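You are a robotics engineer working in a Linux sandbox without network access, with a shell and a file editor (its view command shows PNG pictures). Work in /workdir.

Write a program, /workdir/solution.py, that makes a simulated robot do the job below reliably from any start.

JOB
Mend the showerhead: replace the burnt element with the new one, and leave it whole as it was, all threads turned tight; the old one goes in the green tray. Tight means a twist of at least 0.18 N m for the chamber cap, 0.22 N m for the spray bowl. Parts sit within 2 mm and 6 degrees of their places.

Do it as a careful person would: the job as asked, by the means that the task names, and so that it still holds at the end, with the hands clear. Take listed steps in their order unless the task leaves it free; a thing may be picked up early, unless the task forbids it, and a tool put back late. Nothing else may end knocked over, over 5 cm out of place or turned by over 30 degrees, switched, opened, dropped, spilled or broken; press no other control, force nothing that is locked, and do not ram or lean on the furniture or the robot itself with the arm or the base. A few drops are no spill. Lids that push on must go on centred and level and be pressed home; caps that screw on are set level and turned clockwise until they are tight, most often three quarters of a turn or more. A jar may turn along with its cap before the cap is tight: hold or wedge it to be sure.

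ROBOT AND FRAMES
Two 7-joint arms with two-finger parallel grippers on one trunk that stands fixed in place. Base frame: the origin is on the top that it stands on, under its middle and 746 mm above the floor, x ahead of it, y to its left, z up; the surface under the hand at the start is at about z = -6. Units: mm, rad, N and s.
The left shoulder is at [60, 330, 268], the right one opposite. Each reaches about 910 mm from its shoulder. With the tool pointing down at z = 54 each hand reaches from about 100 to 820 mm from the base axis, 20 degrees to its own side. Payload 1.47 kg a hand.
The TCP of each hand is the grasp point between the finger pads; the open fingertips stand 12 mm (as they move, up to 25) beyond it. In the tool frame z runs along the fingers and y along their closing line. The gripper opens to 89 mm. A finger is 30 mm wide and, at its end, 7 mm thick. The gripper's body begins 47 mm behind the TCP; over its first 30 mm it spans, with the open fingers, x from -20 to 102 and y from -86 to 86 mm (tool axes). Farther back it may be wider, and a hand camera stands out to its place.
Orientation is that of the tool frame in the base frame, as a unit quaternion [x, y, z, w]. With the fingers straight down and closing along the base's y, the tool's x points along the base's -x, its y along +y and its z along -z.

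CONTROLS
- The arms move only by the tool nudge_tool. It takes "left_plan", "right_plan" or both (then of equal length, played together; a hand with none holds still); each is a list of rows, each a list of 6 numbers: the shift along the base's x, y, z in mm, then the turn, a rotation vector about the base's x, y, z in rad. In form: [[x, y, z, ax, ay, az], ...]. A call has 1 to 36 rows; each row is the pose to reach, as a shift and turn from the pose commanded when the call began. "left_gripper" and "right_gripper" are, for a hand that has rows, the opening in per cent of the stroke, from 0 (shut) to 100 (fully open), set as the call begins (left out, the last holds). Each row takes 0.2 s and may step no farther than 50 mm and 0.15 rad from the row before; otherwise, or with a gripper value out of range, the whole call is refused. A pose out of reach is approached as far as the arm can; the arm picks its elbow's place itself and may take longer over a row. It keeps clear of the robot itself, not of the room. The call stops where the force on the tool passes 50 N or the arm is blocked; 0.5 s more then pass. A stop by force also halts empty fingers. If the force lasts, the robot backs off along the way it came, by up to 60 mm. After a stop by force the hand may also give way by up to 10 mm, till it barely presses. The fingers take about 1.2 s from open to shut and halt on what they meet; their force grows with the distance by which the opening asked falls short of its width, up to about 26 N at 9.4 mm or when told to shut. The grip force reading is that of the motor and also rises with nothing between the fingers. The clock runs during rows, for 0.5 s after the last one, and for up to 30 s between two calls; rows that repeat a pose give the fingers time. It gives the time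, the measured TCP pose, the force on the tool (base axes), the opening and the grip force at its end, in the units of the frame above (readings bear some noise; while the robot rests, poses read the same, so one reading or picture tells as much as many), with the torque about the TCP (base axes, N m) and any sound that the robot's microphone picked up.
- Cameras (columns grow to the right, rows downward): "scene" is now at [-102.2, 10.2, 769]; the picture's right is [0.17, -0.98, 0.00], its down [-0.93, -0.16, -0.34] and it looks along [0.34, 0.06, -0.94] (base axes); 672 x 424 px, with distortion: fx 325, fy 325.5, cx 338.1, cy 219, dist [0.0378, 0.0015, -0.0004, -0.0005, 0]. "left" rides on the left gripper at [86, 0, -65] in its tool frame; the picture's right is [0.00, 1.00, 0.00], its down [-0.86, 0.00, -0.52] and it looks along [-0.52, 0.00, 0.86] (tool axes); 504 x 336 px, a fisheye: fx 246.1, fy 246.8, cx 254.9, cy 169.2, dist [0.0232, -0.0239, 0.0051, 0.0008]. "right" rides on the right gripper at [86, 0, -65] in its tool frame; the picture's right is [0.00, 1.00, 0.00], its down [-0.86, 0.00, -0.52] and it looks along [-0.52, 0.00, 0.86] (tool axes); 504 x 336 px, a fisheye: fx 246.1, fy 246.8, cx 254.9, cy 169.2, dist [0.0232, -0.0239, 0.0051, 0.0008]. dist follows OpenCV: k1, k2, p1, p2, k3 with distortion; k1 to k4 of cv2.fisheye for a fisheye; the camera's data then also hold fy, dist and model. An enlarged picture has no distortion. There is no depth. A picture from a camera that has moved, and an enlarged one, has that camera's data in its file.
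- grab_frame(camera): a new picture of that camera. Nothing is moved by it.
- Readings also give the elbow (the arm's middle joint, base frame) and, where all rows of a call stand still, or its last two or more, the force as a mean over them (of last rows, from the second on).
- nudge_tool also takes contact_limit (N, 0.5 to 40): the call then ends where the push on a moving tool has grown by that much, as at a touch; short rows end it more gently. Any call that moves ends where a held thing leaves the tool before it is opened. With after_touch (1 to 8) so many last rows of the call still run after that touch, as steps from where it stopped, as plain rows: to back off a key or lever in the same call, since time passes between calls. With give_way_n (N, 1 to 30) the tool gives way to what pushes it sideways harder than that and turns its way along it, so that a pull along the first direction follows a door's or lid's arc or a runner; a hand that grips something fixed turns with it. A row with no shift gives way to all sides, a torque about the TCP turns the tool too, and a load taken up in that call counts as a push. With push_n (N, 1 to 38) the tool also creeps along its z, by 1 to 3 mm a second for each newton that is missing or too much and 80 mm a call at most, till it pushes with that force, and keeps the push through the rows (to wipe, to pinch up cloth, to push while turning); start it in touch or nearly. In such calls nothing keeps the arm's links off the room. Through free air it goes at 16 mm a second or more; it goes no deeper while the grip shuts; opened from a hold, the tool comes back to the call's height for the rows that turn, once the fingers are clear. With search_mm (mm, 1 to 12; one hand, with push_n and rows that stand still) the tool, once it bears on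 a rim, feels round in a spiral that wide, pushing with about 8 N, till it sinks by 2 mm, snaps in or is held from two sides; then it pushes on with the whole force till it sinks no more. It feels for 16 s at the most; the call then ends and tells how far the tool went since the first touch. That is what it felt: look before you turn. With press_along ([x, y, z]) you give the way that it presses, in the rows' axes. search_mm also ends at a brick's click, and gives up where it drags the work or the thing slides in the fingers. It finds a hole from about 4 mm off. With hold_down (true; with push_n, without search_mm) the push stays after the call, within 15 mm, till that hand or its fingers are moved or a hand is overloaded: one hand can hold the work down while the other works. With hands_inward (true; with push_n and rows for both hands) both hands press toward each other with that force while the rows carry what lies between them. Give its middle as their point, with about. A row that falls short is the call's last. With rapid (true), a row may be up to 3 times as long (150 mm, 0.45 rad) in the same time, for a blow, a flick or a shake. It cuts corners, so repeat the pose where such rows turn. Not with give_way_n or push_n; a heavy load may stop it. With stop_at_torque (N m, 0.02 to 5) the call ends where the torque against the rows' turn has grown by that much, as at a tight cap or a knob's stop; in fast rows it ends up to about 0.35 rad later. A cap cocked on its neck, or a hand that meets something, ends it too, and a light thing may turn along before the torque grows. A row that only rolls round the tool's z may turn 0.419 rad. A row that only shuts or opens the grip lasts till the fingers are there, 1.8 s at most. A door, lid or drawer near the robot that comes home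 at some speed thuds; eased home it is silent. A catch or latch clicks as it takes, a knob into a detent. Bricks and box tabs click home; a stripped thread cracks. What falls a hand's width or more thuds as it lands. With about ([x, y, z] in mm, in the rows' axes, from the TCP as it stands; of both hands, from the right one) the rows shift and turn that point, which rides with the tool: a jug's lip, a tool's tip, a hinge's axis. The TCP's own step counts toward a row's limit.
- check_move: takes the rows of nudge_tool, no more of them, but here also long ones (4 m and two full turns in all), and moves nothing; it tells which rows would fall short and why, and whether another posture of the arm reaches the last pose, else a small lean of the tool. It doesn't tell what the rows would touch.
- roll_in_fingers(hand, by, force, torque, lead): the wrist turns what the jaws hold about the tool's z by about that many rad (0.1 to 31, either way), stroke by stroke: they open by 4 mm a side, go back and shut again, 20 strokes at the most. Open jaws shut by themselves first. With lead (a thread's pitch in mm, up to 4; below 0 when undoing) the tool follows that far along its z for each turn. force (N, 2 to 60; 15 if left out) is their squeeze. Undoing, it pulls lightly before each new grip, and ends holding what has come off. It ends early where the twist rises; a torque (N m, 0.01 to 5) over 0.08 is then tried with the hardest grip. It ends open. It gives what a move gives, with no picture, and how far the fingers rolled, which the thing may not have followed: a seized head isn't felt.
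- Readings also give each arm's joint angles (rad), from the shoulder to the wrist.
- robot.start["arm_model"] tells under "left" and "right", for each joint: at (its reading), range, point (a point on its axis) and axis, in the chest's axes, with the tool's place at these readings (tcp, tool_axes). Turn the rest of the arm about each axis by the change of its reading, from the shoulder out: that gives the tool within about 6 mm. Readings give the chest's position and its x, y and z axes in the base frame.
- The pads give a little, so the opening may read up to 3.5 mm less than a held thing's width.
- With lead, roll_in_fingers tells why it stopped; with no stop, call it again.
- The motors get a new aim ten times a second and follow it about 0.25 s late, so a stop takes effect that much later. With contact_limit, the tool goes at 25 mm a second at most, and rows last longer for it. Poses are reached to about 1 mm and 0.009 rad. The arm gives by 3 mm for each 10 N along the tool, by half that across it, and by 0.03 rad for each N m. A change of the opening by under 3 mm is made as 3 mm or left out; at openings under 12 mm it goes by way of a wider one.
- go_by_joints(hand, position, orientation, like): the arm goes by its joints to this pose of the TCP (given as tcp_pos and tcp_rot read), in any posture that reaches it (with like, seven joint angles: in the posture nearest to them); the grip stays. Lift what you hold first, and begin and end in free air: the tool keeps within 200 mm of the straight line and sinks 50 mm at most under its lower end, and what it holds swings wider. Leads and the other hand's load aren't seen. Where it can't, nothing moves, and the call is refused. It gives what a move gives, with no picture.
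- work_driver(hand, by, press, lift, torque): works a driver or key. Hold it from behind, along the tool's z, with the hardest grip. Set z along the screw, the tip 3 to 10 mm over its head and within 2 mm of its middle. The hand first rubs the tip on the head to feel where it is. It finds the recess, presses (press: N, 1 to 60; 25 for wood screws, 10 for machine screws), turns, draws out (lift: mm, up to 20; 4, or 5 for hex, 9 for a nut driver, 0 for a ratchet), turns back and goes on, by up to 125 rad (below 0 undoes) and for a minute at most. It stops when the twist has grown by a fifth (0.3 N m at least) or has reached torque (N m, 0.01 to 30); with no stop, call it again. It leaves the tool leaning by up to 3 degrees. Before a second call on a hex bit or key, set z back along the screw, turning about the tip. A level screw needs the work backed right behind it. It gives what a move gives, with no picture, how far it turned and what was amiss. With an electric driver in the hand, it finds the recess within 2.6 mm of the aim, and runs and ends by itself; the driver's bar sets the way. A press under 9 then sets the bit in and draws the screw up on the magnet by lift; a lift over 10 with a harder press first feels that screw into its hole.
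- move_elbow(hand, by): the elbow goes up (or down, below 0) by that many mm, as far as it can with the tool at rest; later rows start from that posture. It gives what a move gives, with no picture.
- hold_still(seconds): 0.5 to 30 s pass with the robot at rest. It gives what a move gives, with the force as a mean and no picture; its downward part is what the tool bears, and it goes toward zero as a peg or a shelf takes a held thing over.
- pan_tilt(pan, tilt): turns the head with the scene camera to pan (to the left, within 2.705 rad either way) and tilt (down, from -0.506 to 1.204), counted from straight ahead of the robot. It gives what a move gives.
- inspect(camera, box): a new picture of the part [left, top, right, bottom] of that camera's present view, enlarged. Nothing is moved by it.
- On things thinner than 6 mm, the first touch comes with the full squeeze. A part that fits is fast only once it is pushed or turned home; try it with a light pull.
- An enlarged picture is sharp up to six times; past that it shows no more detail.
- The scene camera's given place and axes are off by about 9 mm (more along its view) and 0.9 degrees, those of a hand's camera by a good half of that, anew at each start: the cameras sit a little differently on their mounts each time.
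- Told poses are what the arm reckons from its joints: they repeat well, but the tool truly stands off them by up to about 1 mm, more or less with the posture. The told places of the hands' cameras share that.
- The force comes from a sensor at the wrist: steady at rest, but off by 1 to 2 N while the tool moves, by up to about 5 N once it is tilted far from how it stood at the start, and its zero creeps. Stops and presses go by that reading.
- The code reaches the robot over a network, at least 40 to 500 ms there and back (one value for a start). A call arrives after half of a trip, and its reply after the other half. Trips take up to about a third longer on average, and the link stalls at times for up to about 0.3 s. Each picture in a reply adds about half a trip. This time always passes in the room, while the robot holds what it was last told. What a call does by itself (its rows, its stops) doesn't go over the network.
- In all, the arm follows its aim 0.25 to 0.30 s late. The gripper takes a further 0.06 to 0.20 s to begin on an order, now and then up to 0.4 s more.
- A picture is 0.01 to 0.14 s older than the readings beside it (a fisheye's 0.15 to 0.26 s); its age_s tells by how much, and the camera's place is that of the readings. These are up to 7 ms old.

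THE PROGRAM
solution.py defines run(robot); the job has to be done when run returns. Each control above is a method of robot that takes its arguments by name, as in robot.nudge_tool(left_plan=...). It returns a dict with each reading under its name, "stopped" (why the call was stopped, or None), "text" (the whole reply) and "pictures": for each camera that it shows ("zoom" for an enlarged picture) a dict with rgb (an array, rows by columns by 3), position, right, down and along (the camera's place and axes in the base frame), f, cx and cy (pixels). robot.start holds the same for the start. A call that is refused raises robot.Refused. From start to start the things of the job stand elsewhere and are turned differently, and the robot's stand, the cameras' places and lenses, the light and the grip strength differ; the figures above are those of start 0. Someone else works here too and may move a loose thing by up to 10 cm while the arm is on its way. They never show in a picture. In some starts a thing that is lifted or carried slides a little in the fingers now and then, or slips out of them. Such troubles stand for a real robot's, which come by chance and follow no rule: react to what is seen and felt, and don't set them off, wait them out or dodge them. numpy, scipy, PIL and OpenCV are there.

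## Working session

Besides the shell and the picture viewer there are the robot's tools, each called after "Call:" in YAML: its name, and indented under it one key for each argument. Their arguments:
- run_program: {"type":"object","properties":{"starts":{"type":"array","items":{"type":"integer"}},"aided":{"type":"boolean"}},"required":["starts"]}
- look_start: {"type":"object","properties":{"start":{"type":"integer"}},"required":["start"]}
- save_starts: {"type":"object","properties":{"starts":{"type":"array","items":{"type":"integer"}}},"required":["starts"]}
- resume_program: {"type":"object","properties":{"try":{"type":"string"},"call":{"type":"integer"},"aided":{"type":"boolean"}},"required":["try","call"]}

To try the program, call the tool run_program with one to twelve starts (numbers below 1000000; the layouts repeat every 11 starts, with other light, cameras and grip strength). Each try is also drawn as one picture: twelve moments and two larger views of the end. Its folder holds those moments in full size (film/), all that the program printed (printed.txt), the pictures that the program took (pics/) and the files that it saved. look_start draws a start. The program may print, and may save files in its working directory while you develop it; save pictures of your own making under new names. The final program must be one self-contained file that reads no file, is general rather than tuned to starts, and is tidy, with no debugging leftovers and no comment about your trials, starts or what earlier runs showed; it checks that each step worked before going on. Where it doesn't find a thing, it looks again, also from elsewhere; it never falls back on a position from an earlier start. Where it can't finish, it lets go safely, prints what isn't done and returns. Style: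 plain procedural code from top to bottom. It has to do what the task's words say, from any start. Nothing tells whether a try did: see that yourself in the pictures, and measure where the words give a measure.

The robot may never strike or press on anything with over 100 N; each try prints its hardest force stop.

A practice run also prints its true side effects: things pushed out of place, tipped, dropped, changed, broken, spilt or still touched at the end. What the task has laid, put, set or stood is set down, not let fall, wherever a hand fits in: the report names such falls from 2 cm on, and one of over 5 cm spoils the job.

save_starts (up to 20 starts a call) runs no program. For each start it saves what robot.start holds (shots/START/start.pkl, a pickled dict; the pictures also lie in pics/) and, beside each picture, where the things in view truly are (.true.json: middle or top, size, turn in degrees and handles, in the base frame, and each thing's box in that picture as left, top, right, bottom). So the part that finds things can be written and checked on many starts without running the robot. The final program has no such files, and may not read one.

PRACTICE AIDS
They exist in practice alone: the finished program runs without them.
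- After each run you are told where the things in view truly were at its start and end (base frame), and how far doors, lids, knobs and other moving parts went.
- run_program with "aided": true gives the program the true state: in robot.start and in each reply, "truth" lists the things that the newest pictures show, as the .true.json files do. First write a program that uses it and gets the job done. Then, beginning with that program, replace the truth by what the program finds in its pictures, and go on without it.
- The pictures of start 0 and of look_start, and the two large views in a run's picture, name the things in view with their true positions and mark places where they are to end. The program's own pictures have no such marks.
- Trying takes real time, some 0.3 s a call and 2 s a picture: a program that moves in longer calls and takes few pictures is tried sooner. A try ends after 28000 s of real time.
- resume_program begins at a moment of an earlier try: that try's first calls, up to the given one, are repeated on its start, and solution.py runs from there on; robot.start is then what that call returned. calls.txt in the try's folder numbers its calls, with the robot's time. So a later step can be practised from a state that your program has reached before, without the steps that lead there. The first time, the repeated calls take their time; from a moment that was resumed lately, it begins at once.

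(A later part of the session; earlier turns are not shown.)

```bash
cd /workdir && cat src/50_* src/60_*
```

```text
# ---------------------------------------------------------------- moving

def require(condition, trouble):
    if not condition:
        raise RuntimeError(trouble)


def take_readings(w, reply):
    for hand in HANDS:
        if f'{hand}_tcp_pos' in reply:
            axes = Rotation.from_quat(reply[f'{hand}_tcp_rot']).as_matrix()
            w.pose[hand] = frame(reply[f'{hand}_tcp_pos'], axes)
            w.posture[hand] = JOINT_SENSE[hand] * reply[f'{hand}_joint angles']
            w.opening[hand] = reply[f'{hand}_gripper_width']
            w.force[hand] = np.array(reply[f'{hand}_force'])
            w.twist[hand] = reply[f'{hand}_wrist_torque'][2]


def command(w, control, **arguments):
    reply = getattr(w.robot, control)(**arguments)
    take_readings(w, reply)
    return reply


def nudge(w, hand, rows, opening=None, **options):
    """One call of nudge_tool. Keeps track of the pose commanded; tells why the call was stopped, or None."""
    rows = np.asarray(rows, float)
    options[f'{hand}_plan'] = rows.tolist()
    if opening is not None:
        options[f'{hand}_gripper'] = min(100.0, opening / 0.89)
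    stopped = command(w, 'nudge_tool', **options)['stopped']
    w.aim[hand] = stepped(w.aim[hand], rows[-1])
    if stopped or 'push_n' in options or not is_at(w, hand, w.aim[hand]):
        w.aim[hand] = w.pose[hand]
    return stopped


def is_at(w, hand, T, shift=4.0, turn=0.04):
    step = step_between(w.pose[hand], T)
    return np.linalg.norm(step[:3]) < shift and np.linalg.norm(step[3:]) < turn


def play(w, hand, corners, **options):
    """Lead the tool through these poses. True if it got to the last one."""
    poses = []
    for A, B in zip([w.aim[hand]] + corners, corners):
        step = step_between(A, B)
        count = 1 + int(max(np.linalg.norm(step[:3]) / 41, np.linalg.norm(step[3:]) / 0.124))
        poses += [stepped(A, step * (i + 1) / count) for i in range(count)]
    for first in range(0, len(poses), 22):
        batch = poses[first:first + 22]
        stopped = nudge(w, hand, [step_between(w.aim[hand], T) for T in batch], **options)
        if stopped or not is_at(w, hand, batch[-1], 8, 0.025):
            return False
    return True


def within_reach(w, hand, poses):
    """Whether the robot itself finds that the tool can go through these poses."""
    some = [poses[i] for i in np.linspace(0, len(poses) - 2, min(len(poses) - 1, 35)).round().astype(int)]
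    rows = [step_between(w.aim[hand], T).tolist() for T in some + poses[-1:]]
    return 'every row is in reach' in command(w, 'check_move', **{f'{hand}_plan': rows})['text']


def eased(count):
    """Shares of a way, with a gentle start and end, in steps of at most one in so many."""
    count = int(np.ceil(count))
    steps = np.r_[0.5, np.ones(count - 1), 0.5] if count > 1 else np.ones(1)
    return np.cumsum(steps) / steps.sum()


def move_straight(w, hand, T, stride=20.0, **options):
    step = step_between(w.aim[hand], T)
    shares = eased(max(np.linalg.norm(step[:3]) / stride, np.linalg.norm(step[3:]) / 0.11))
    return play(w, hand, [stepped(w.aim[hand], share * step) for share in shares], **options)


def settle(w, hand, T):
    """Go to a pose nearby as exactly as the arm can."""
    for attempt in range(3):
        log(w, '   settle', attempt, step_between(w.pose[hand], T) * [1, 1, 1, 100, 100, 100])  # dbg
        if (np.abs(step_between(w.pose[hand], T)) < np.repeat([0.65, 0.0075], 3)).all():
            break
        if np.allclose(w.aim[hand], T):
            w.aim[hand] = stepped(T, 0.7 * step_between(T, w.pose[hand]))
        move_straight(w, hand, T)


def set_fingers(w, hand, opening):
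    nudge(w, hand, np.zeros((1, 6)), opening)


def weigh(w, hand):
    """The upward force on the tool at rest."""
    nudge(w, hand, np.zeros((3, 6)))
    return w.force[hand][2]


def load_pose(w, hand):
    return w.pose[hand] @ w.load[hand].in_tool


def still_holds(w, hand):
    """Whether the load is yet between the fingers. One that isn't is given up as lost."""
    if hand in w.load and w.opening[hand] < w.load[hand].width - 4:
        print(f'The {w.load[hand].name} slipped out of the {hand} hand.')
        log_slip(w, hand)  # dbg
        w.lost[w.load[hand].name] = load_pose(w, hand)[:2, 3]
        del w.load[hand]
    return hand in w.load


def take_posture(w, hand, posture):
    """Go to a posture by the joints, in hops short enough to keep to the planned way."""
    corners, loaded = plan_swing(w, hand, posture), hand in w.load
    if corners is None:
        return False
    for a, b in zip(corners, corners[1:]):
        for hop in through([a, b], [0.5, 0.5, 0.7, 0.6, 1, 1, 1.6])[1:]:
            T = tool_poses(hand, hop)[0]
            try:
                command(w, 'go_by_joints', hand=hand, position=T[:3, 3].tolist(),
                        orientation=Rotation.from_matrix(T[:3, :3]).as_quat().tolist(),
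                        like=(JOINT_SENSE[hand] * hop).tolist())
            except w.robot.Refused:
                return False
            w.aim[hand] = w.pose[hand]
            if still_holds(w, hand) != loaded or not is_at(w, hand, T):
                return False
    return True


def poses_along(hand, corners, stride):
    poses = []
    for a, b in zip(corners, corners[1:]):
        fine = np.linspace(a, b, 21)
        turning = np.hypot(20 * np.abs(wrap(np.diff(bearing_of(hand, fine) + fine[:, 3]))).max(), b[4] - a[4])
        count = max(np.linalg.norm(b[:3] - a[:3]) / stride, turning / 0.12)
        poses += [pose_at(hand, a + share * (b - a)) for share in eased(count)]
    return poses


def follow_route(w, hand, goal, then):
    """Take the hand over and round everything to a station, if it can go on from there to the pose given.
    True if it got there; if it is stopped, it goes back the way it came."""
    loaded = hand in w.load
    for route in islice(plan_routes(w, hand, station_of(hand, w.pose[hand]), goal), 0, 5, 2):
        poses = poses_along(hand, route, 22 if loaded else 35)
        if within_reach(w, hand, poses + [then]):
            arrived = play(w, hand, poses)
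            log(w, 'travel', hand, len(poses), goal, arrived)  # dbg
            if still_holds(w, hand) == loaded and not arrived:
                steps = np.array([step_between(w.pose[hand], T) for T in poses]) * np.repeat([1, 100], 3)
                play(w, hand, poses[np.linalg.norm(steps, axis=1).argmin()::-1])
            return arrived
    log(w, 'NO ROUTE', hand, goal)  # dbg
    return False


def travel(w, hand, station, height=0.0):
    """Take the hand, elbow on top, to some height above a station to which it can go down. True if it got there."""
    goal, below, loaded = above(station, height), pose_at(hand, station), hand in w.load
    posture = usual_postures(hand, goal)[0]
    # Over a long roll the arm would swing its elbow far aside, so that is rather made by the joints.
    arrived = abs(posture[6] - w.posture[hand][6]) < 2 and follow_route(w, hand, goal, below)
    if arrived and abs(posture[6] - w.posture[hand][6]) < 0.7 and abs(w.posture[hand][2]) < 1.9:
        return True
    if still_holds(w, hand) == loaded and take_posture(w, hand, posture):
        log(w, 'swing', hand, loaded, goal)  # dbg
        return not height or within_reach(w, hand, [below])
    return still_holds(w, hand) == loaded and follow_route(w, hand, goal, below)


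def rest(w, hand):
    """Take a hand up and out of the way. True if it got there."""
    station = np.array([310, 500 * np.sign(SHOULDER[hand][1]), 400, 0, 0])
    return (is_at(w, hand, pose_at(hand, station)) or take_posture(w, hand, usual_postures(hand, station)[0])
            or travel(w, hand, station))


def make_way(w, hands):
    for hand in hands:
        if hand != w.holder and hand not in w.load:
            rest(w, hand)
# ---------------------------------------------------------------- fitting edges to pictures

# An edge is a table of rows: a point, the direction of the edge there, and a radius. The radius is
# zero for a sharp edge; else the row stands for the outline, on one side, of a cylinder round the point.

def ring(radius, height, count, x=0.0, y=0.0):
    turns = rot_z(np.linspace(0, 2 * np.pi, count, endpoint=False))
    return np.c_[radius * turns[..., 0] + (x, y, height), turns[..., 1], np.zeros(count)]


def line(a, b, count, radius=0.0):
    points = np.linspace(a, b, 2 * count + 1)[1::2]
    return np.c_[points, np.tile(np.r_[unit(np.subtract(b, a)), radius], (count, 1))]


def flanks(radius, low, high, count):
    return np.vstack([line((0, 0, low), (0, 0, high), count, side * radius) for side in (1, -1)])


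def oblong(length, width, height, count, corner=1.0):
    x, y, along = length / 2, width / 2, round(count * length / (length + width) / 2)
    return np.vstack([edge for s in (1, -1) for edge in (
        line((corner - x, s * y, height), (x - corner, s * y, height), along),
        line((s * x, corner - y, height), (s * x, y - corner, height), count // 2 - along))])


def placed(T, edges):
    edges = np.vstack(edges)
    return np.c_[apply(T, edges[:, :3]), edges[:, 3:6] @ T[:3, :3].T, edges[:, 6]]


NOZZLES = [ring(1.1, 75, 4, radius * np.sin(a), radius * np.cos(a))
           for radius, count in ((15.4, 10), (25.3, 16), (35.1, 22), (45.0, 28))
           for a in np.linspace(0, 2 * np.pi, count, endpoint=False)]
PRINTED = ([line((0, -200, v), (0, 200, v), 14) for v in (0, 138, 300)]
           + [line((0, u, 10), (0, u, 290), 16) for u in (-210, 210)]
           + [line((0, u, 140), (0, u, 265), 4) for u in (101, 0, -101)]
           + [line((0, u, 10), (0, u, 135), 4) for u in (101, -50)])
ELEMENT_EDGES = [ring(16.1, 11.8, 24), ring(13.1, 42, 16), flanks(13.3, 18, 40, 3), oblong(22, 12, 62, 20)]
EDGES = {
    'body': [ring(46.1, 55, 56), ring(50.1, 55, 24), ring(54.2, 44, 32), placed(PIPE, [flanks(11, 70, 128, 10)])],
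    'bowl': [ring(58.8, 74.2, 48), oblong(60, 12, 89, 24)],
    'cap': [ring(25.7, 43, 32), ring(26.2, 0, 32), flanks(26, 0, 42, 6), ring(2.8, 55.3, 8)],
    'disc': [ring(28.1, 2.8, 40), ring(11.1, 17, 16), ring(5.5, 17, 12)],
    'old element': ELEMENT_EDGES,
    'new element': ELEMENT_EDGES,
    'tray': [oblong(130, 100, 28, 48, 12)],
    'block': [oblong(60, 60, 14, 32, 3)],
    'leaflet': [placed(PAGE, PRINTED)],
}


def model_of(things):
    """Edges and solids of things that keep these poses to each other."""
    return SimpleNamespace(edges=np.vstack([placed(T, EDGES[name]) for name, T in things.items()]),
                           solids=solids_of(things))


def hidden_by(solids, eye, points, skin=0.0):
    """Which of the points lie behind one of the solids, each made thinner by the skin."""
    hidden = np.zeros(len(points), bool)
    for solid in solids:
        start, half = (eye - solid.at[:3, 3]) @ solid.at[:3, :3], solid.half - skin
        ray = (points - eye) @ solid.at[:3, :3] + 1e-9
        middle, spread = -start / ray, np.abs(half / ray)
        if solid.round:
            length = (ray[:, :2] ** 2).sum(1)
            middle[:, 0] = -(ray[:, :2] @ start[:2]) / length
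            square = middle[:, 0] ** 2 + (half[0] ** 2 - start[:2] @ start[:2]) / length
            spread[:, 0] = np.sign(square) * np.sqrt(np.abs(square))
        hidden |= np.maximum((middle - spread).max(1), 0) < np.minimum((middle + spread).min(1), 1)
    return hidden


def project(view, points):
    p = (points - view.pose[:3, 3]) @ view.pose[:3, :3]
    return view.centre + view.f * p[..., :2] / np.maximum(p[..., 2:], 1)


def in_sight(view, points, solids=()):
    pixels = project(view, points)
    inside = ((pixels > 4) & (pixels < np.array(view.image.shape[1::-1]) - 5)).all(-1)
    return inside & ~hidden_by([*view.robot, *solids], view.pose[:3, 3], points)


def sample(image, pixels):
    """Values of an image between its pixels; zero outside."""
    return cv2.remap(image, pixels.astype(np.float32), None, cv2.INTER_LINEAR)


def outline(view, model, T):
    """Points of the model's edges that face the camera, and their normals in the picture; none if seen edge on."""
    eye, edges = view.pose[:3, 3], placed(T, [model.edges])
    points, along, radius = edges[:, :3], edges[:, 3:6], edges[:, 6:]
    aside = np.cross(along, eye - points)
    lean = radius / np.maximum(np.linalg.norm(aside, axis=1, keepdims=True), np.abs(radius) + 1)
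    points = points + radius * (np.sqrt(1 - lean ** 2) * unit(aside) + lean * np.cross(unit(aside), along))
    facing = ~hidden_by([moved(T, solid) for solid in model.solids], eye, points, 1.0)
    pixels = project(view, points)
    narrow, wide = np.linalg.eigvalsh(np.cov(pixels.T))
    facing &= narrow > 0.04 * wide
    way = unit(project(view, points + along) - pixels)
    return points[facing], (way[:, ::-1] * (1, -1))[facing]


def grain_of(view, blur):
    """At each pixel the cosine and sine of twice the edge's direction, scaled by how distinct it is."""
    gx, gy = (cv2.Sobel(view.image, -1, *order, scale=1 / 8) for order in ((1, 0), (0, 1)))
    tensor = np.dstack([(gx * gx - gy * gy).sum(2), 2 * (gx * gy).sum(2), (gx * gx + gy * gy).sum(2)])
    tensor = cv2.GaussianBlur(tensor, (0, 0), blur)
    return tensor[..., :2] / (tensor[..., 2:] + 2 * np.median(tensor[..., 2]) + 2e-4 / blur)


def agreement(grain, pixels, normals):
    """For rows of pixels, how well the picture's edges there agree with these normals; at most 1."""
    doubled = np.c_[normals[:, 0] ** 2 - normals[:, 1] ** 2, 2 * normals.prod(1)]
    return np.einsum('rpc,pc->rp', sample(grain, pixels), doubled.astype(np.float32))


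def nearest_edges(view, pixels, normals, reach):
    """Where the picture has an edge near each of the pixels, along its normal, and how distinct that is."""
    steps = np.arange(-2 * reach - 1, 2 * reach + 1.1, 0.5)
    profile = sample(view.image, pixels[:, None] + steps[:, None] * normals[:, None])
    slope = np.linalg.norm(profile[:, 2:] - profile[:, :-2], axis=2)
    before, here, after = slope[:, :-2], slope[:, 1:-1], slope[:, 2:]
    distinct = (here > before) * (here >= after) * here ** 2 / (here ** 2 + 0.04 ** 2)
    best = np.arange(len(pixels)), (distinct * np.exp(-0.5 * (steps[2:-2] / reach) ** 2)).argmax(1)
    offset = steps[2:-2] + 0.25 * (after - before) / np.maximum(2 * here - before - after, 1e-6)
    return pixels + np.clip(offset[best], steps[0], steps[-1])[:, None] * normals, distinct[best]


def match(view, model, T, solids=()):
    """How well the model at this pose explains the picture, from 0 to 1. Edges out of sight count little."""
    points, normals = outline(view, model, T)
    seen = in_sight(view, points, solids)
    if seen.sum() < 0.2 * len(model.edges):
        return 0.0
    pixels, normals = project(view, points[seen]), normals[seen]
    slack = 1 + 0.004 * np.linalg.norm(np.ptp(pixels, axis=0))
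    miss = np.linalg.norm(nearest_edges(view, pixels, normals, slack)[0] - pixels, axis=1)
    agreeing = agreement(view.grain, pixels[None], normals)[0] / (1 + (miss / slack) ** 4)
    return agreeing.mean() * min(1, 0.5 + seen.mean())


def fit(view, model, T, play, reach, solids=(), pivot=None):
    """The pose near T at which the model's edges lie on those in the picture, sought within a reach in pixels.
    The play tells how far T may be off along and about its own axes, or those of the pivot."""
    pivot = T if pivot is None else pivot
    on_pivot, x = np.linalg.inv(pivot) @ T, np.zeros(6)
    for reach in np.geomspace(reach, 1.2, 6):
        points, normals = outline(view, model, T)
        seen = in_sight(view, points, solids)
        if seen.sum() < 8:
            break
        found, distinct = nearest_edges(view, project(view, points[seen]), normals[seen], reach)
        points, normals = apply(np.linalg.inv(T), points[seen]), normals[seen]
        for _ in range(3):
            trials = [pivot @ from_step(play * (x + step)) @ on_pivot for step in np.eye(7, 6) / 100]
            *varied, miss = [((project(view, apply(trial, points)) - found) * normals).sum(1) for trial in trials]
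            slopes = 100 * (varied - miss)
            weighted = slopes * distinct / (1 + (2 * miss / reach) ** 2)
            x -= np.linalg.solve(weighted @ slopes.T + np.eye(6), weighted @ miss + x)
        T = pivot @ from_step(play * x) @ on_pivot
    return T


def search(view, model, places, pitch, yaws):
    """The poses, among the places and yaws given, at which the model agrees best with the picture."""
    grain = grain_of(view, max(1, 0.3 * pitch * view.f / np.linalg.norm(places.mean(0) - view.pose[:3, 3])))
    tiles = np.unique(places[:, :2] // (20 * pitch), axis=0, return_inverse=True)[1].ravel()
    best = {}
    for tile, yaw in product(range(tiles.max() + 1), yaws):
        near = places[tiles == tile]
        points, normals = outline(view, model, upright(*near.mean(0), yaw))
        if len(points) > 0.3 * len(model.edges):
            scores = agreement(grain, project(view, points + (near - near.mean(0))[:, None]), normals).mean(1)
            key = tile, yaw // 1.1
            if key not in best or scores.max() > best[key][0]:
                best[key] = scores.max(), upright(*near[scores.argmax()], yaw)
    return [T for _, T in sorted(best.values(), key=lambda pair: -pair[0])]


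def pose_in(picture):
    return frame(picture['position'], Rotation.from_matrix(
        np.c_[picture['right'], picture['down'], picture['along']]).as_matrix())


def view_from(picture, fix, robot):
    image = cv2.GaussianBlur(np.log(picture['rgb'].astype(np.float32) + 25), (0, 0), 0.8)
    view = SimpleNamespace(pose=pose_in(picture) @ fix, f=picture['f'], centre=np.array([picture['cx'], picture['cy']]),
                           image=image, robot=robot)
    view.grain = grain_of(view, 1.0)
    return view


def robot_solids(w, camera):
    """What of the robot may stand between a camera and the things."""
    solids = TRUNK + ARM_FEET
    for hand in HANDS:
        centres, radii = present_balls(w, hand)
        balls = list(zip(centres[0], radii))[NEAR_SHOULDER if hand == camera else slice(None)]
        solids = solids + [moved(frame(centre), drum(0.85 * radius, -0.7 * radius, 0.7 * radius))
                           for centre, radius in balls]
        for side, (thickness, tip) in product((1, -1), ((12, 26), (26, 2))):
            middle = frame((0, side * (w.opening[hand] + thickness - 2) / 2, 0))
            solids = solids + [moved(w.pose[hand] @ middle, brick(32, thickness, -60, tip))]
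    return solids
```

```bash
cd /workdir && cat src/70_*
```

```text
# ---------------------------------------------------------------- looking for things

HEAD_TILT = 1.2
LOOKING_DOWN = 0.35
SYMMETRY = {'body': 1, 'leaflet': 1, 'block': 4}
LEAST_MATCH = {'body': 0.4, 'bowl': 0.35, 'cap': 0.35, 'disc': 0.35, 'old element': 0.5, 'new element': 0.5,
               'tray': 0.5, 'block': 0.7, 'leaflet': 0.5}
HUES = {'cap': (-0.7, 0, 0.7), 'disc': (0.35, 0, -0.35), 'tray': (-1, 1, 0)}
PRINTED_DISC_AND_CAP = [(0, -150, 198), (0, -54, 208)]
CLOSE_BY = 18.0


def note_cameras(w, pictures):
    """Keep where the cameras sit: that of the scene in the base frame, a hand's in its tool frame."""
    for name, picture in pictures.items():
        camera = w.cameras.setdefault(name, SimpleNamespace(fix=np.eye(4), doubt=12.0))
        camera.mount = np.linalg.inv(w.pose.get(name, np.eye(4))) @ pose_in(picture)
        camera.f, camera.centre = picture['f'], np.array([picture['cx'], picture['cy']])
        camera.size, camera.fisheye = np.array(picture['rgb'].shape[1::-1]), picture.get('model') == 'fisheye'


def raw_pixels(w, name, points):
    """About where points lie in a camera's whole picture."""
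    camera = w.cameras[name]
    p = apply(np.linalg.inv(w.pose.get(name, np.eye(4)) @ camera.mount @ camera.fix), points)
    angle = np.arctan2(np.linalg.norm(p[:, :2], axis=1), p[:, 2])[:, None]
    return camera.centre + camera.f * unit(p[:, :2]) * (angle if camera.fisheye else np.tan(np.minimum(angle, 1.3)))


def zoom(w, name, points):
    """An enlarged view of the points, as far as the camera has them in its field; None if it has none."""
    camera, pixels = w.cameras[name], raw_pixels(w, name, points)
    rim = np.array([50 * camera.fisheye, 0])
    low, high = np.clip([pixels.min(0) - 6, pixels.max(0) + 6], rim, camera.size - rim)
    if (high - low).min() < 12:
        return None
    half = np.maximum((high - low) / 2, min(0.4 * (high - low).max(), camera.size[1] / 2))
    half = np.maximum(half, camera.size[0] / 12)
    middle = np.clip((low + high) / 2, half, camera.size - half)
    box = np.r_[middle - half, middle + half].round().astype(int).tolist()
    picture = command(w, 'inspect', camera=name, box=box)['pictures']['zoom']
    return view_from(picture, camera.fix, robot_solids(w, name))


def turn_head(w, point):
    camera = w.cameras['scene']
    if np.abs(raw_pixels(w, 'scene', [point]) / camera.size - 0.5).max() > 0.3:
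        x, y, _ = point - camera.mount[:3, 3]
        pan = float(np.clip(np.arctan2(y, x), -2.7, 2.7))
        command(w, 'pan_tilt', pan=pan, tilt=HEAD_TILT)
        note_cameras(w, command(w, 'grab_frame', camera='scene')['pictures'])


def hover(w, hand, point, distance, pitch=LOOKING_DOWN, roll=0.0):
    """Bring a hand's camera to where it sees a point, as nearly as may be in the way asked. True if it is there."""
    make_way(w, [OTHER[hand]])
    mount = w.cameras[hand].mount
    gaze, poses, costs = apply(mount, (0, -0.2 * distance, distance)), [], []
    for turn, *aside in product(np.arange(0, 6.2, 0.39), (0, -0.25, 0.25), (0, -0.25, 0.25), (0, 0.4)):
        axes = rot_z(turn) @ DOWN @ rot_y(pitch)
        poses.append(frame(point - axes @ gaze + distance * np.array(aside), axes))
        costs.append(20 * np.linalg.norm(aside))
    stations = np.array([station_of(hand, T) for T in poses])
    gaps = arm_gaps(w, hand, usual_postures(hand, stations), w.opening[hand])
    eyes = np.array([(T @ mount)[:3, 3] for T in poses])
    usable = (gaps > 10) & ~hidden_by(solids_of(w.things) + TRUNK + ARM_FEET, point, eyes)
    costs = costs + 10 * np.abs(stations[:, 3] - roll) - np.minimum(gaps, 35)
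    return any(travel(w, hand, station) for station in stations[usable][np.argsort(costs[usable])][:12:4])


def rest_height(w, name):
    return w.table + (PARTS[name].seat if name in w.mounted else 0)


def all_but(w, name):
    """The solids that may hide a thing."""
    loads = {load.name: w.pose[hand] @ load.in_tool for hand, load in w.load.items()}
    return solids_of({**w.things, **loads}, but=[name] + (w.mounted + ['body']) * (name == 'bowl'))


def has_hue(view, name, T):
    """Whether the picture has the thing's colours where it would be."""
    if name == 'leaflet':
        orange, blue = sample(view.image, project(view, apply(T @ PAGE, PRINTED_DISC_AND_CAP))[None])[0]
        return (orange - blue) @ HUES['disc'] > 0.12
    shape = surface_points(name)
    points = apply(T, 0.6 * shape + 0.4 * shape[:32].mean(0))
    colours = sample(view.image, project(view, points)[None])[0][in_sight(view, points)]
    return name not in HUES or (colours @ HUES[name] > 0.12).sum() > 0.4 * len(colours)


def best_fit(view, name, poses, play, reach, solids=(), pivot=None):
    """Fit a thing from each of the poses. Gives the best result if that is convincing, else None."""
    model = model_of({name: np.eye(4)})
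    poses = [fit(view, model, T, play, reach, solids, pivot) for T in poses]
    if name == 'bowl':
        model.edges = np.vstack([model.edges] + NOZZLES)
        poses = [fit(view, model, T, play, 3.0, solids, pivot) for T in poses]
    scores = [match(view, model, T, solids) * has_hue(view, name, T) for T in poses]
    log(None, 'best fit', name, np.sort(scores)[::-1])  # dbg
    return poses[np.argmax(scores)] if poses and max(scores) > LEAST_MATCH[name] else None


def spot(w, camera, name, near, radius, tilt=0.0):
    """Look for a thing within a radius of a place. Gives its pose, or None."""
    model, shape = model_of({name: np.eye(4)}), surface_points(name)
    size, middle = np.abs(shape[:, 1]).max(), np.r_[near[:2], rest_height(w, name)]
    field = radius + min(1.4 * size, np.linalg.norm(shape[:, :2], axis=1).max())
    view = zoom(w, camera, middle + np.vstack([ring(field, z, 16)[:, :3] for z in (0, shape[:, 2].max())]))
    if view is None:
        return None
    doubt, distance = w.cameras[camera].doubt, np.linalg.norm(middle - view.pose[:3, 3])
    pitch = np.clip(max(radius / 25, doubt / 6), max(1.2, size / 50), min(size / 7, 12))
    steps = np.arange(-radius, radius + pitch, pitch)
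    layers = round(1.7 * doubt * size / distance / pitch)
    heights = np.arange(-layers, layers + 1) * pitch * distance / size * 0.8
    lever = np.linalg.norm(np.cross(np.cross((0, 0, 1), model.edges[:, :3]), model.edges[:, 3:6]), axis=1).max()
    period = 2 * np.pi / SYMMETRY.get(name, 2)
    yaws = np.linspace(0, period, 1 + int(period * lever / pitch / 1.5), endpoint=False)
    play = np.array([10, 10, doubt + 100 * tilt, tilt, tilt, 0.3])
    if name == 'body':
        yaws, play[5] = [yaw_of(w.things[name])], 0.003
    poses = search(view, model, middle + np.array(list(product(steps, steps, heights))), pitch, yaws)
    reach, others = max(2.5, pitch * view.f / distance), all_but(w, name)
    if radius <= CLOSE_BY + w.cameras[camera].doubt:
        return best_fit(view, name, poses[:4], play, reach, others)
    poses = [fit(view, model, T, play, reach, others) for T in poses[:12]]
    scores = np.array([match(view, model, T, others) * has_hue(view, name, T) for T in poses])
    log(w, 'spot', camera, name, near, radius, np.sort(scores)[::-1][:4])  # dbg
    for _ in range(3):
        if not poses or scores.max() < 0.7 * LEAST_MATCH[name]:
            break
        lead = poses[scores.argmax()]
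        T = spot(w, camera, name, lead[:2, 3], CLOSE_BY, tilt)
        if T is not None:
            return T
        scores *= [apart(lead, other) > CLOSE_BY for other in poses]
    return None


def tiles_round(near, width, radius):
    steps = width * np.arange(-(radius // width), radius // width + 1)
    offsets = sorted(product(steps, steps), key=np.linalg.norm)
    return [near + offset for offset in np.array(offsets) if np.linalg.norm(offset) <= radius]


def free_hands(w, point):
    """The hands that may go and look at a point, the handier one first."""
    return sorted((hand for hand in HANDS if hand != w.holder), key=lambda hand: (
        abs(np.linalg.norm(point[:2] - SHOULDER[hand][:2]) - 420) + 20 * w.cameras[hand].doubt))


def sightings(w, name, near, radius, hand_near):
    """Poses at which a thing seems to be: seen by a hand that is near, from the head, then from above."""
    if hand_near:
        yield spot(w, hand_near, name, near, 120)
    tiles = tiles_round(near, 400, radius)
    for some in (tiles[:1], tiles[1:]):
        make_way(w, HANDS)
        for tile in some:
            turn_head(w, np.r_[tile, w.table + 60])
            yield spot(w, 'scene', name, tile, 210)
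        for tile in some:
            for hand in free_hands(w, tile):
                if hover(w, hand, np.r_[tile, w.table + 140], 330):
                    yield spot(w, hand, name, tile, 210)


def move_showerhead(w, motion):
    for name in w.mounted + ['body']:
        if name in w.things:
            T = motion @ w.things[name]
            w.things[name] = upright(*T[:2, 3], rest_height(w, name), yaw_of(T))


def note_pose(w, name, T):
    """Keep where a thing was seen. A part that is screwed on also tells where the body is."""
    before = w.things.get(name, T)
    turn = wrap(yaw_of(T) - yaw_of(before), 2 * np.pi / SYMMETRY.get(name, 2))
    if name in PARTS and PARTS[name].round:
        turn = 0
    if name == 'body':
        move_showerhead(w, T @ np.linalg.inv(before))
    elif name in w.mounted and name in TIGHT_TWIST:
        move_showerhead(w, frame(T[:3, 3] - before[:3, 3]))
    w.things[name] = upright(*T[:2, 3], rest_height(w, name), yaw_of(before) + turn)
    w.lost.pop(name, None)
    log_seen(w, name, before, T)  # dbg


def look_closely(w, hand, name):
    """Measure a thing where it is thought to be. False if it isn't there."""
    if name in w.mounted and 'element' in name:
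        name = 'body'
    T = spot(w, hand, name, w.things[name][:2, 3], CLOSE_BY)
    if T is not None:
        note_pose(w, name, T)
    return T is not None


def seek(w, name, near, radius, hand_near=None):
    """Look for a thing round a place, and make sure of it from close by. True if found."""
    for sighting in sightings(w, name, near, radius, hand_near):
        if sighting is None:
            continue
        top = np.r_[sighting[:2, 3], apply(sighting, surface_points(name))[:, 2].max() + 3]
        for hand, roll in product(free_hands(w, top), (0, 1.5)):
            T = spot(w, hand, name, top, 30) if hover(w, hand, top, 240, roll=roll) else None
            if T is not None:
                note_pose(w, name, T)
                return True
    return False


def find(w, name, hand_near=None):
    """Look for a thing that isn't where it was, if need be with both hands."""
    near = w.lost[name] if name in w.lost else w.things[name][:2, 3]
    found = seek(w, name, near, 0 if w.holder else 600, hand_near)
    if not found and w.holder:
        release_pipe(w)
        found = seek(w, name, near, 600)
    require(found, f'the {name} is nowhere to be seen')


def measure_load(w, hand):
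    """See how the load sits in the fingers."""
    load, tool = w.load[hand], w.pose[hand]
    T = tool @ load.in_tool
    shape = apply(T, surface_points(load.name))
    view = zoom(w, hand, np.vstack([shape, shape - (0, 0, 14)]))
    slides = [x * tool[:3, 0] - (0, 0, drop) for x, drop in product(range(-5, 6), range(-3, 14))]
    poses = search(view, model_of({load.name: np.eye(4)}), T[:3, 3] + np.array(slides), 1, [yaw_of(T)])
    play = np.array([3, 0.3, 4, 0.005, 0.04, 0.01])
    seen = best_fit(view, load.name, [T] + poses, play, 4.0, pivot=tool @ frame((0, 0, 18)))
    log_held(w, hand, seen)  # dbg
    if seen is not None:
        load.in_tool = np.linalg.inv(tool) @ seen


def fit_camera(w, hand):
    """Find how a hand's camera truly sits, and the table's height, from views of the bowl. True if they agree."""
    camera, views = w.cameras[hand], []
    for way in ((270, 0.2, 0), (190, 0, -2.3), (190, 0.4, -0.9), (190, -0.3, 0.5), (190, 0, 1.9)):
        if hover(w, hand, apply(w.things['bowl'], (0, 0, 92)), *way):
            T = spot(w, hand, 'bowl', w.things['bowl'][:2, 3], 30, tilt=0.03)
            if T is not None:
                told = w.pose[hand] @ camera.mount
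                views.append((told, np.linalg.inv(told @ camera.fix) @ T))
                note_pose(w, 'bowl', T)

    def misses(x):
        bowls = [told @ from_step(x[:6]) @ seen for told, seen in views]
        rows = [np.r_[T[:3, 3] - x[6:9], T[:2, 2], wrap(yaw_of(T) - x[9], np.pi)] for T in bowls]
        return np.r_[np.ravel(rows / np.repeat([0.4, 0.004], 3)), x[:6] / np.repeat([5, 0.008], 3),
                     (x[8] - rest_height(w, 'bowl')) / w.cameras[OTHER[hand]].doubt ** 2]

    if len(views) < 4:
        return False
    result = least_squares(misses, np.r_[np.zeros(6), w.things['bowl'][:3, 3], yaw_of(w.things['bowl'])])
    log(w, 'calibrated', hand, len(views), result.x * np.r_[1, 1, 1, 57, 57, 57, 1, 1, 1, 57], np.abs(result.fun).max())  # dbg
    if np.abs(result.fun).max() > 7:
        return False
    camera.fix, camera.doubt = from_step(result.x[:6]), 0.7
    w.table += result.x[8] - rest_height(w, 'bowl')
    w.things = {name: raised(T, result.x[8] - w.things['bowl'][2, 3]) for name, T in w.things.items()}
    note_pose(w, 'bowl', upright(*result.x[6:]))
    return True


def calibrate(w, hand):
    """Calibrate a hand's camera, if that isn't done yet. True if it is."""
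    for _ in range(3):
        if w.cameras[hand].doubt < 1 or fit_camera(w, hand):
            return True
        find(w, 'bowl')
    return False


def find_pipe(w, hand):
    """The pose of the body under the bowl, or None if its pipe isn't seen."""
    model = SimpleNamespace(edges=EDGES['body'][-1], solids=[])
    for roll in (0, 1.6, -1.6):
        if hover(w, hand, apply(w.things['bowl'], (0, 0, 95)), 250, roll=roll) and look_closely(w, hand, 'bowl'):
            place = np.r_[w.things['bowl'][:2, 3], w.table]
            bowl = [moved(frame(place), drum(58, 0, 120))]
            view = zoom(w, hand, place + ring(140, 25, 16)[:, :3])
            poses = search(view, model, place[None], 4, np.radians(range(0, 360, 2)))
            poses = [fit(view, model, T, np.array([0, 0, 0, 0, 0, 0.1]), 4, bowl) for T in poses]
            scores = [match(view, model, T, bowl) for T in poses]
            log(w, 'pipe', np.sort(scores)[::-1])  # dbg
            if max(scores) > LEAST_MATCH['body']:
                return poses[np.argmax(scores)]
    return None


def locate_showerhead(w):
    """Find the closed showerhead and measure its pose from close by."""
    for _ in range(3):
        find(w, 'bowl')
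        for hand in free_hands(w, w.things['bowl'][:3, 3]):
            body = find_pipe(w, hand) if calibrate(w, hand) else None
            rest(w, hand)
            if body is not None:
                w.things['body'] = body
                w.things.update({name: seat_of(w, name) for name in w.mounted if name != 'bowl'})
                log_seen(w, 'body', body, body)  # dbg
                return
    raise RuntimeError('the showerhead can not be made out')


def look_for_leaflet(w, places, radius):
    for place in places:
        turn_head(w, np.r_[place, w.table + 130])
        T = spot(w, 'scene', 'leaflet', place, radius)
        if T is not None:
            note_pose(w, 'leaflet', T)
            return


def correct_scene_camera(w):
    """Shift the scene camera so that it sees the bowl where the hand's camera does."""
    bowl, camera = w.things['bowl'][:3, 3], w.cameras['scene']
    turn_head(w, bowl)
    T = spot(w, 'scene', 'bowl', bowl, 40)
    if T is not None:
        camera.fix, camera.doubt = frame((bowl - T[:3, 3]) @ camera.mount[:3, :3]), 4.0
        if 'leaflet' in w.things:
            look_for_leaflet(w, [w.things['leaflet'][:2, 3]], 40)


def survey(w):
    """Clear the view, and find everything that stands on the table."""
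    for hand in HANDS:
        move_straight(w, hand, raised(w.pose[hand], max(0, 400 - w.pose[hand][2, 3])), 40, opening=40)
    w.unknown = [moved(upright(550, 0, 0), brick(600, 1400, 0, 270))]
    for hand in sorted(HANDS, key=lambda hand: -w.pose[hand][1, 3] * SHOULDER[hand][1]):
        rest(w, hand)
    w.unknown = []
    look_for_leaflet(w, [(400, 0), (-400, 0), (0, 600), (0, -600)], 450)
    w.lost['bowl'] = np.array([200, 50])
    locate_showerhead(w)
    correct_scene_camera(w)
    for name in ('tray', 'new element'):
        w.lost[name] = w.things['bowl'][:2, 3] - 130 * w.things['body'][:2, 0]
        find(w, name)
    seek(w, 'block', w.things['tray'][:2, 3], 400)
    make_way(w, HANDS)


def tray_is_filled(w, hand):
    """Look whether something as big as an element lies on the tray's green floor."""
    hover(w, hand, apply(w.things['tray'], (0, 0, 40)), 220)
    if not look_closely(w, hand, 'tray'):
        return False
    points = apply(w.things['tray'], list(product(range(-52, 53, 2), range(-38, 39, 2), [22])))
    view = zoom(w, hand, points)
    green = sample(view.image, project(view, points)[None])[0][in_sight(view, points)] @ HUES['tray']
    log(w, 'in tray', np.median(green), [4 * (green < k * np.median(green)).sum() for k in (0, 0.15, 0.3)])  # dbg
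    return 4 * (green < 0.15 * np.median(green)).sum() > 400
```

```bash
cd /workdir && cat src/80_* src/83_*
```

```text
# ---------------------------------------------------------------- picking and placing

def lower_until_touch(w, hand, T, beyond, force=2.5):
    """Go down on the vertical through a pose, slowly near it, till the tool's load touches something."""
    if w.pose[hand][2, 3] > T[2, 3] + 7 and not move_straight(w, hand, raised(T, 5), 4, contact_limit=force):
        return True
    settle(w, hand, raised(T, w.pose[hand][2, 3] - T[2, 3]))
    return not move_straight(w, hand, raised(T, -beyond), 0.7, contact_limit=force)


def shut_on(w, hand, width):
    set_fingers(w, hand, 0)
    return -3.5 < w.opening[hand] - width < 2


def go_down_and_grip(w, hand, station, width):
    """From above a station, go down to it and grip. If that fails the hand goes up again, open."""
    T = pose_at(hand, station)
    settle(w, hand, raised(T, LOOK_HEIGHT - 15))
    if move_straight(w, hand, raised(T, 8), 5, contact_limit=4):
        settle(w, hand, raised(T, 8))
        if move_straight(w, hand, T, 3, contact_limit=4):
            settle(w, hand, T)
            w.unloaded[hand] = weigh(w, hand)
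            if shut_on(w, hand, width):
                return True
            set_fingers(w, hand, max(width, w.opening[hand]) + FINGER_PLAY)
    log(w, 'GRIP FAILED', hand, w.opening[hand], w.force[hand])  # dbg
    move_straight(w, hand, raised(T, LOOK_HEIGHT))
    return False


def grip(w, hand, name, way):
    """Look at a part from just above and, if it is where expected, grip it in the way given. True if so."""
    set_fingers(w, hand, way.width + FINGER_PLAY)
    if way.gap < 0 or not travel(w, hand, way.station, LOOK_HEIGHT):
        w.barred.append(way.station)
        return False
    expected = w.things[name]
    if not look_closely(w, hand, name):
        find(w, name, hand)
        return False
    step = step_between(expected, w.things[name])
    if np.linalg.norm(step[:3]) > 5 or np.linalg.norm(step[3:]) > 0.15:
        return False
    station = station_of(hand, w.things[name] @ np.linalg.inv(expected) @ pose_at(hand, way.station))
    return go_down_and_grip(w, hand, station, way.width)


def pick(w, hand, name, way):
    """Grip a part and make it the hand's load. True if the hand has it."""
    if not grip(w, hand, name, way):
        return False
    in_tool = np.linalg.inv(w.pose[hand]) @ w.things.pop(name)
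    w.load[hand] = SimpleNamespace(name=name, in_tool=in_tool, width=w.opening[hand])
    return True


def lift(w, hand):
    """Lift the load clear. True if it came along."""
    name = w.load[hand].name
    clear = raised(w.pose[hand], PARTS[name].clear if name in w.mounted else PARTS[name].slide + 12)
    lifted = any(move_straight(w, hand, clear, 5, contact_limit=limit) for limit in (6, 15))
    require(lifted, f'the {name} is caught on something')
    w.mounted = [part for part in w.mounted if part != name]
    return still_holds(w, hand)


def let_go(w, hand):
    T = load_pose(w, hand)
    w.things[w.load.pop(hand).name] = upright(*T[:3, 3], yaw_of(T))
    set_fingers(w, hand, w.opening[hand] + FINGER_PLAY)
    move_straight(w, hand, raised(w.pose[hand], LOOK_HEIGHT), 12)


def carry_over(w, hand, place, ways, height, to_body=False):
    """Bring the load above a place on the table or the body. Gives the tool pose that puts it there, or None."""
    load, but = w.load[hand], (w.mounted + ['body']) * to_body
    for attempt in range(5):
        stations = stations_round(hand, place, np.linalg.inv(load.in_tool), ways)
        if to_body and load.name in TIGHT_TWIST:
            stations = stations[(w.site.hold.rolls[0] < stations[:, 3]) & (stations[:, 3] < w.site.hold.rolls[1])]
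        favour = 15 if attempt or (to_body and load.name == 'bowl') else 0
        station, gap = roomiest(w, hand, stations, w.opening[hand] + FINGER_PLAY, but, favour)
        arrived = gap > 3 and travel(w, hand, station, height)
        if not still_holds(w, hand) or gap <= 3:
            return None
        if not arrived:
            w.barred.append(station)
            continue
        place, body = pose_at(hand, station) @ load.in_tool, w.things['body']
        measure_load(w, hand)
        if to_body and load.name != 'bowl' and look_closely(w, hand, 'body'):
            place = w.things['body'] @ np.linalg.inv(body) @ place
        place = upright(*place[:3, 3], yaw_of(place))
        goal = place @ np.linalg.inv(load.in_tool)
        if is_at(w, hand, raised(goal, height), 6, 0.06):
            settle(w, hand, raised(goal, height))
            return goal
    return None


def lay_aside(w, hand):
    """Stand the load on a free spot of the table. True if it is seen to stand there."""
    name = w.load[hand].name
    for place in free_spots(w, name):
        T = carry_over(w, hand, place, ANY_WAY, 70)
        touched = T is not None and lower_until_touch(w, hand, T, 8)
        if not still_holds(w, hand):
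            return False
        log(w, 'set down', touched, load_pose(w, hand)[2, 3] - w.table, w.force[hand])  # dbg
        if touched and load_pose(w, hand)[2, 3] < w.table + 5:
            let_go(w, hand)
            return look_closely(w, hand, name)
        if T is not None:
            move_straight(w, hand, raised(T, 70))
    raise RuntimeError(f'there is no place to set down the {name}')


def put_in_tray(w, hand):
    """Lay the load in the tray. True if it is seen to lie there."""
    station, gap = plan_tray(w, hand, w.load[hand].in_tool, w.opening[hand] + FINGER_PLAY)
    if gap < 3:
        lay_aside(w, hand)
        return False
    arrived = travel(w, hand, station, LOOK_HEIGHT)
    if not still_holds(w, hand):
        return False
    if not arrived or not look_closely(w, hand, 'tray'):
        w.barred.append(station)
        if arrived:
            find(w, 'tray', hand)
        return False
    T = pose_at(hand, station)
    off_middle = apply(np.linalg.inv(w.things['tray']) @ T @ w.load[hand].in_tool, (0, 0, 28))
    touched = (np.abs(off_middle[:2]) < (45, 28)).all() and lower_until_touch(w, hand, T, 12)
    log(w, 'tray', station, gap, off_middle, touched, w.pose[hand][2, 3] - T[2, 3])  # dbg
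    if not still_holds(w, hand) or not touched or w.pose[hand][2, 3] > T[2, 3] + 12:
        move_straight(w, hand, raised(T, LOOK_HEIGHT))
        return False
    let_go(w, hand)
    w.lost['old element'] = w.things.pop('old element')[:2, 3]
    return tray_is_filled(w, hand)
# ---------------------------------------------------------------- threads and seats

ROLLING_OPENING = 72.0
THREAD_TURN = 9.36


def turn_tool(w, hand, angle, rise=0.0, stride=0.13, **options):
    return nudge(w, hand, np.outer(eased(abs(angle) / stride), [0, 0, rise, 0, 0, angle]), **options)


def roll_of(w, hand):
    return station_of(hand, w.pose[hand])[3]


def regrip(w, hand, angle):
    """Open, roll round the threaded load, and grip it again, squarely and on the body's axis."""
    load, T = w.load[hand], load_pose(w, hand)
    part, axis = PARTS[load.name], w.things['body'][:2, 3]
    station = np.r_[axis, T[2, 3] + part.grip, roll_of(w, hand) + angle, 0]
    push = w.force[hand][2] - w.unloaded[hand]
    nudge(w, hand, [[0, 0, 0.3 * max(push, 0), 0, 0, 0]])
    set_fingers(w, hand, ROLLING_OPENING)
    require(not turn_tool(w, hand, angle, stride=0.3), f'the hand met something as it rolled round the {load.name}')
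    settle(w, hand, pose_at(hand, station))
    w.unloaded[hand] = weigh(w, hand)
    require(shut_on(w, hand, part.width), f'the {load.name} is no longer between the fingers')
    load.in_tool = np.linalg.inv(pose_at(hand, station)) @ upright(*axis, T[2, 3], yaw_of(T))


def comes_off(w, hand):
    """Pull lightly at the threaded load. True if nothing but its weight holds it."""
    T = w.pose[hand]
    rose = move_straight(w, hand, raised(T, 4), 0.7, contact_limit=3)
    log(w, 'pull', rose, w.unloaded[hand] - w.force[hand][2], w.pose[hand][2, 3] - T[2, 3])  # dbg
    if rose and w.unloaded[hand] - weigh(w, hand) < PARTS[w.load[hand].name].weight + 1.2:
        return True
    move_straight(w, hand, T)
    return False


def turning_grip(w, hand, name):
    """The grip on a threaded part that leaves the longest stroke for undoing it."""
    low = w.site.hold.rolls[0]
    stations = stations_round(hand, w.things[name], grips_for(name)[0][0], 64 if PARTS[name].round else 2)
    costs = (stations[:, 3] - low) % (2 * np.pi) + 10 * is_barred(w, stations)
    return SimpleNamespace(station=stations[costs.argmin()], width=PARTS[name].width, gap=1)


def unscrew(w, hand):
    """Turn the load off its neck."""
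    name, turned = w.load[hand].name, 0
    while turned < 10 * np.pi:
        angle = np.clip(w.site.hold.rolls[1] - roll_of(w, hand), 0.05, np.pi)
        stopped = turn_tool(w, hand, angle, THREAD_PITCH * angle / (2 * np.pi), stop_at_torque=1.5)
        log(w, 'undo', angle, stopped, w.force[hand], w.twist[hand], w.pose[hand][:3, 3])  # dbg
        require(not stopped, f'the {name} does not turn')
        turned += angle
        if turned > 1.4 * np.pi and comes_off(w, hand):
            return
        regrip(w, hand, -np.pi)
    raise RuntimeError(f'the {name} does not come off')


def screw_tight(w, hand):
    """Turn the load, which rests on its neck, clockwise. True once it takes the twist asked for."""
    name, turned, slowly_until = w.load[hand].name, 0, 0
    held_at = np.linalg.inv(w.load[hand].in_tool)[:3, 3]
    if np.linalg.norm(held_at - (0, 0, PARTS[name].grip)) > 2.5 or abs(w.pose[hand][2, 0]) > 0.04:
        regrip(w, hand, 0)
    while turned < 10 * np.pi:
        roll = roll_of(w, hand)
        room = roll - w.site.hold.rolls[0]
        if room < 0.1:
            regrip(w, hand, np.pi)
            continue
        if turned < slowly_until:
            turn_tool(w, hand, -0.05, stride=0.025)
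            if w.twist[hand] >= TIGHT_TWIST[name]:
                log(w, 'tight', turned, w.twist[hand], w.force[hand])  # dbg
                return True
        elif turn_tool(w, hand, -min(np.pi, room), stride=0.1, push_n=4, stop_at_torque=0.08):
            slowly_until = turned + roll - roll_of(w, hand) + 0.7
        turned += max(roll - roll_of(w, hand), 0.02)
        log(w, 'do up', turned, w.force[hand], w.twist[hand], w.pose[hand][:3, 3])  # dbg
    return False


def off_seat(w, hand):
    """How far the load stands above its seat."""
    return load_pose(w, hand)[2, 3] - seat_of(w, w.load[hand].name)[2, 3]


def is_seated(w, hand, name):
    """Look whether a part that was just let go sits in its place; in doubt, also from other sides."""
    for roll in (None, -1.0, 1.0):
        if roll is None or hover(w, hand, apply(seat_of(w, name), (0, 0, PARTS[name].grip)), 200, roll=roll):
            if name != 'bowl':
                look_closely(w, hand, 'body')
            seat = seat_of(w, name)
            T = spot(w, hand, name, seat[:2, 3], CLOSE_BY, tilt=0.02)
            log(w, 'SEAT', name, *([None] if T is None else (T[:3, 3] - seat[:3, 3], np.degrees(tilt_of(T)))))  # dbg
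            if T is not None and np.abs(T[:3, 3] - seat[:3, 3]).max() < 3 and tilt_of(T) < 0.08:
                return True
    return False


def mount(w, hand):
    """Put the load in its place on the body. True if it is there; if it jams, the hand takes it up again."""
    name = w.load[hand].name
    T = carry_over(w, hand, seat_of(w, name), 2 if 'element' in name else ANY_WAY, PARTS[name].clear, to_body=True)
    if T is None:
        return False
    lower_until_touch(w, hand, raised(T, 9), 12)
    if not still_holds(w, hand):
        return False
    log(w, 'touch', name, off_seat(w, hand), w.force[hand])  # dbg
    w.mounted.append(name)
    if off_seat(w, hand) > (8 if name in TIGHT_TWIST else 3):
        nudge(w, hand, np.zeros((5, 6)), push_n=8, search_mm=4)
        log(w, 'searched', name, off_seat(w, hand), w.force[hand])  # dbg
    if name in TIGHT_TWIST:
        tight = screw_tight(w, hand)
        home = tight and off_seat(w, hand) < 3
        if not home:
            unscrew(w, hand)
    else:
        nudge(w, hand, np.zeros((5, 6)), push_n=8)
        home = off_seat(w, hand) < 3
    log(w, 'seated', name, off_seat(w, hand), w.force[hand])  # dbg
    if not home:
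        lift(w, hand)
        return False
    let_go(w, hand)
    return is_seated(w, hand, name)
```

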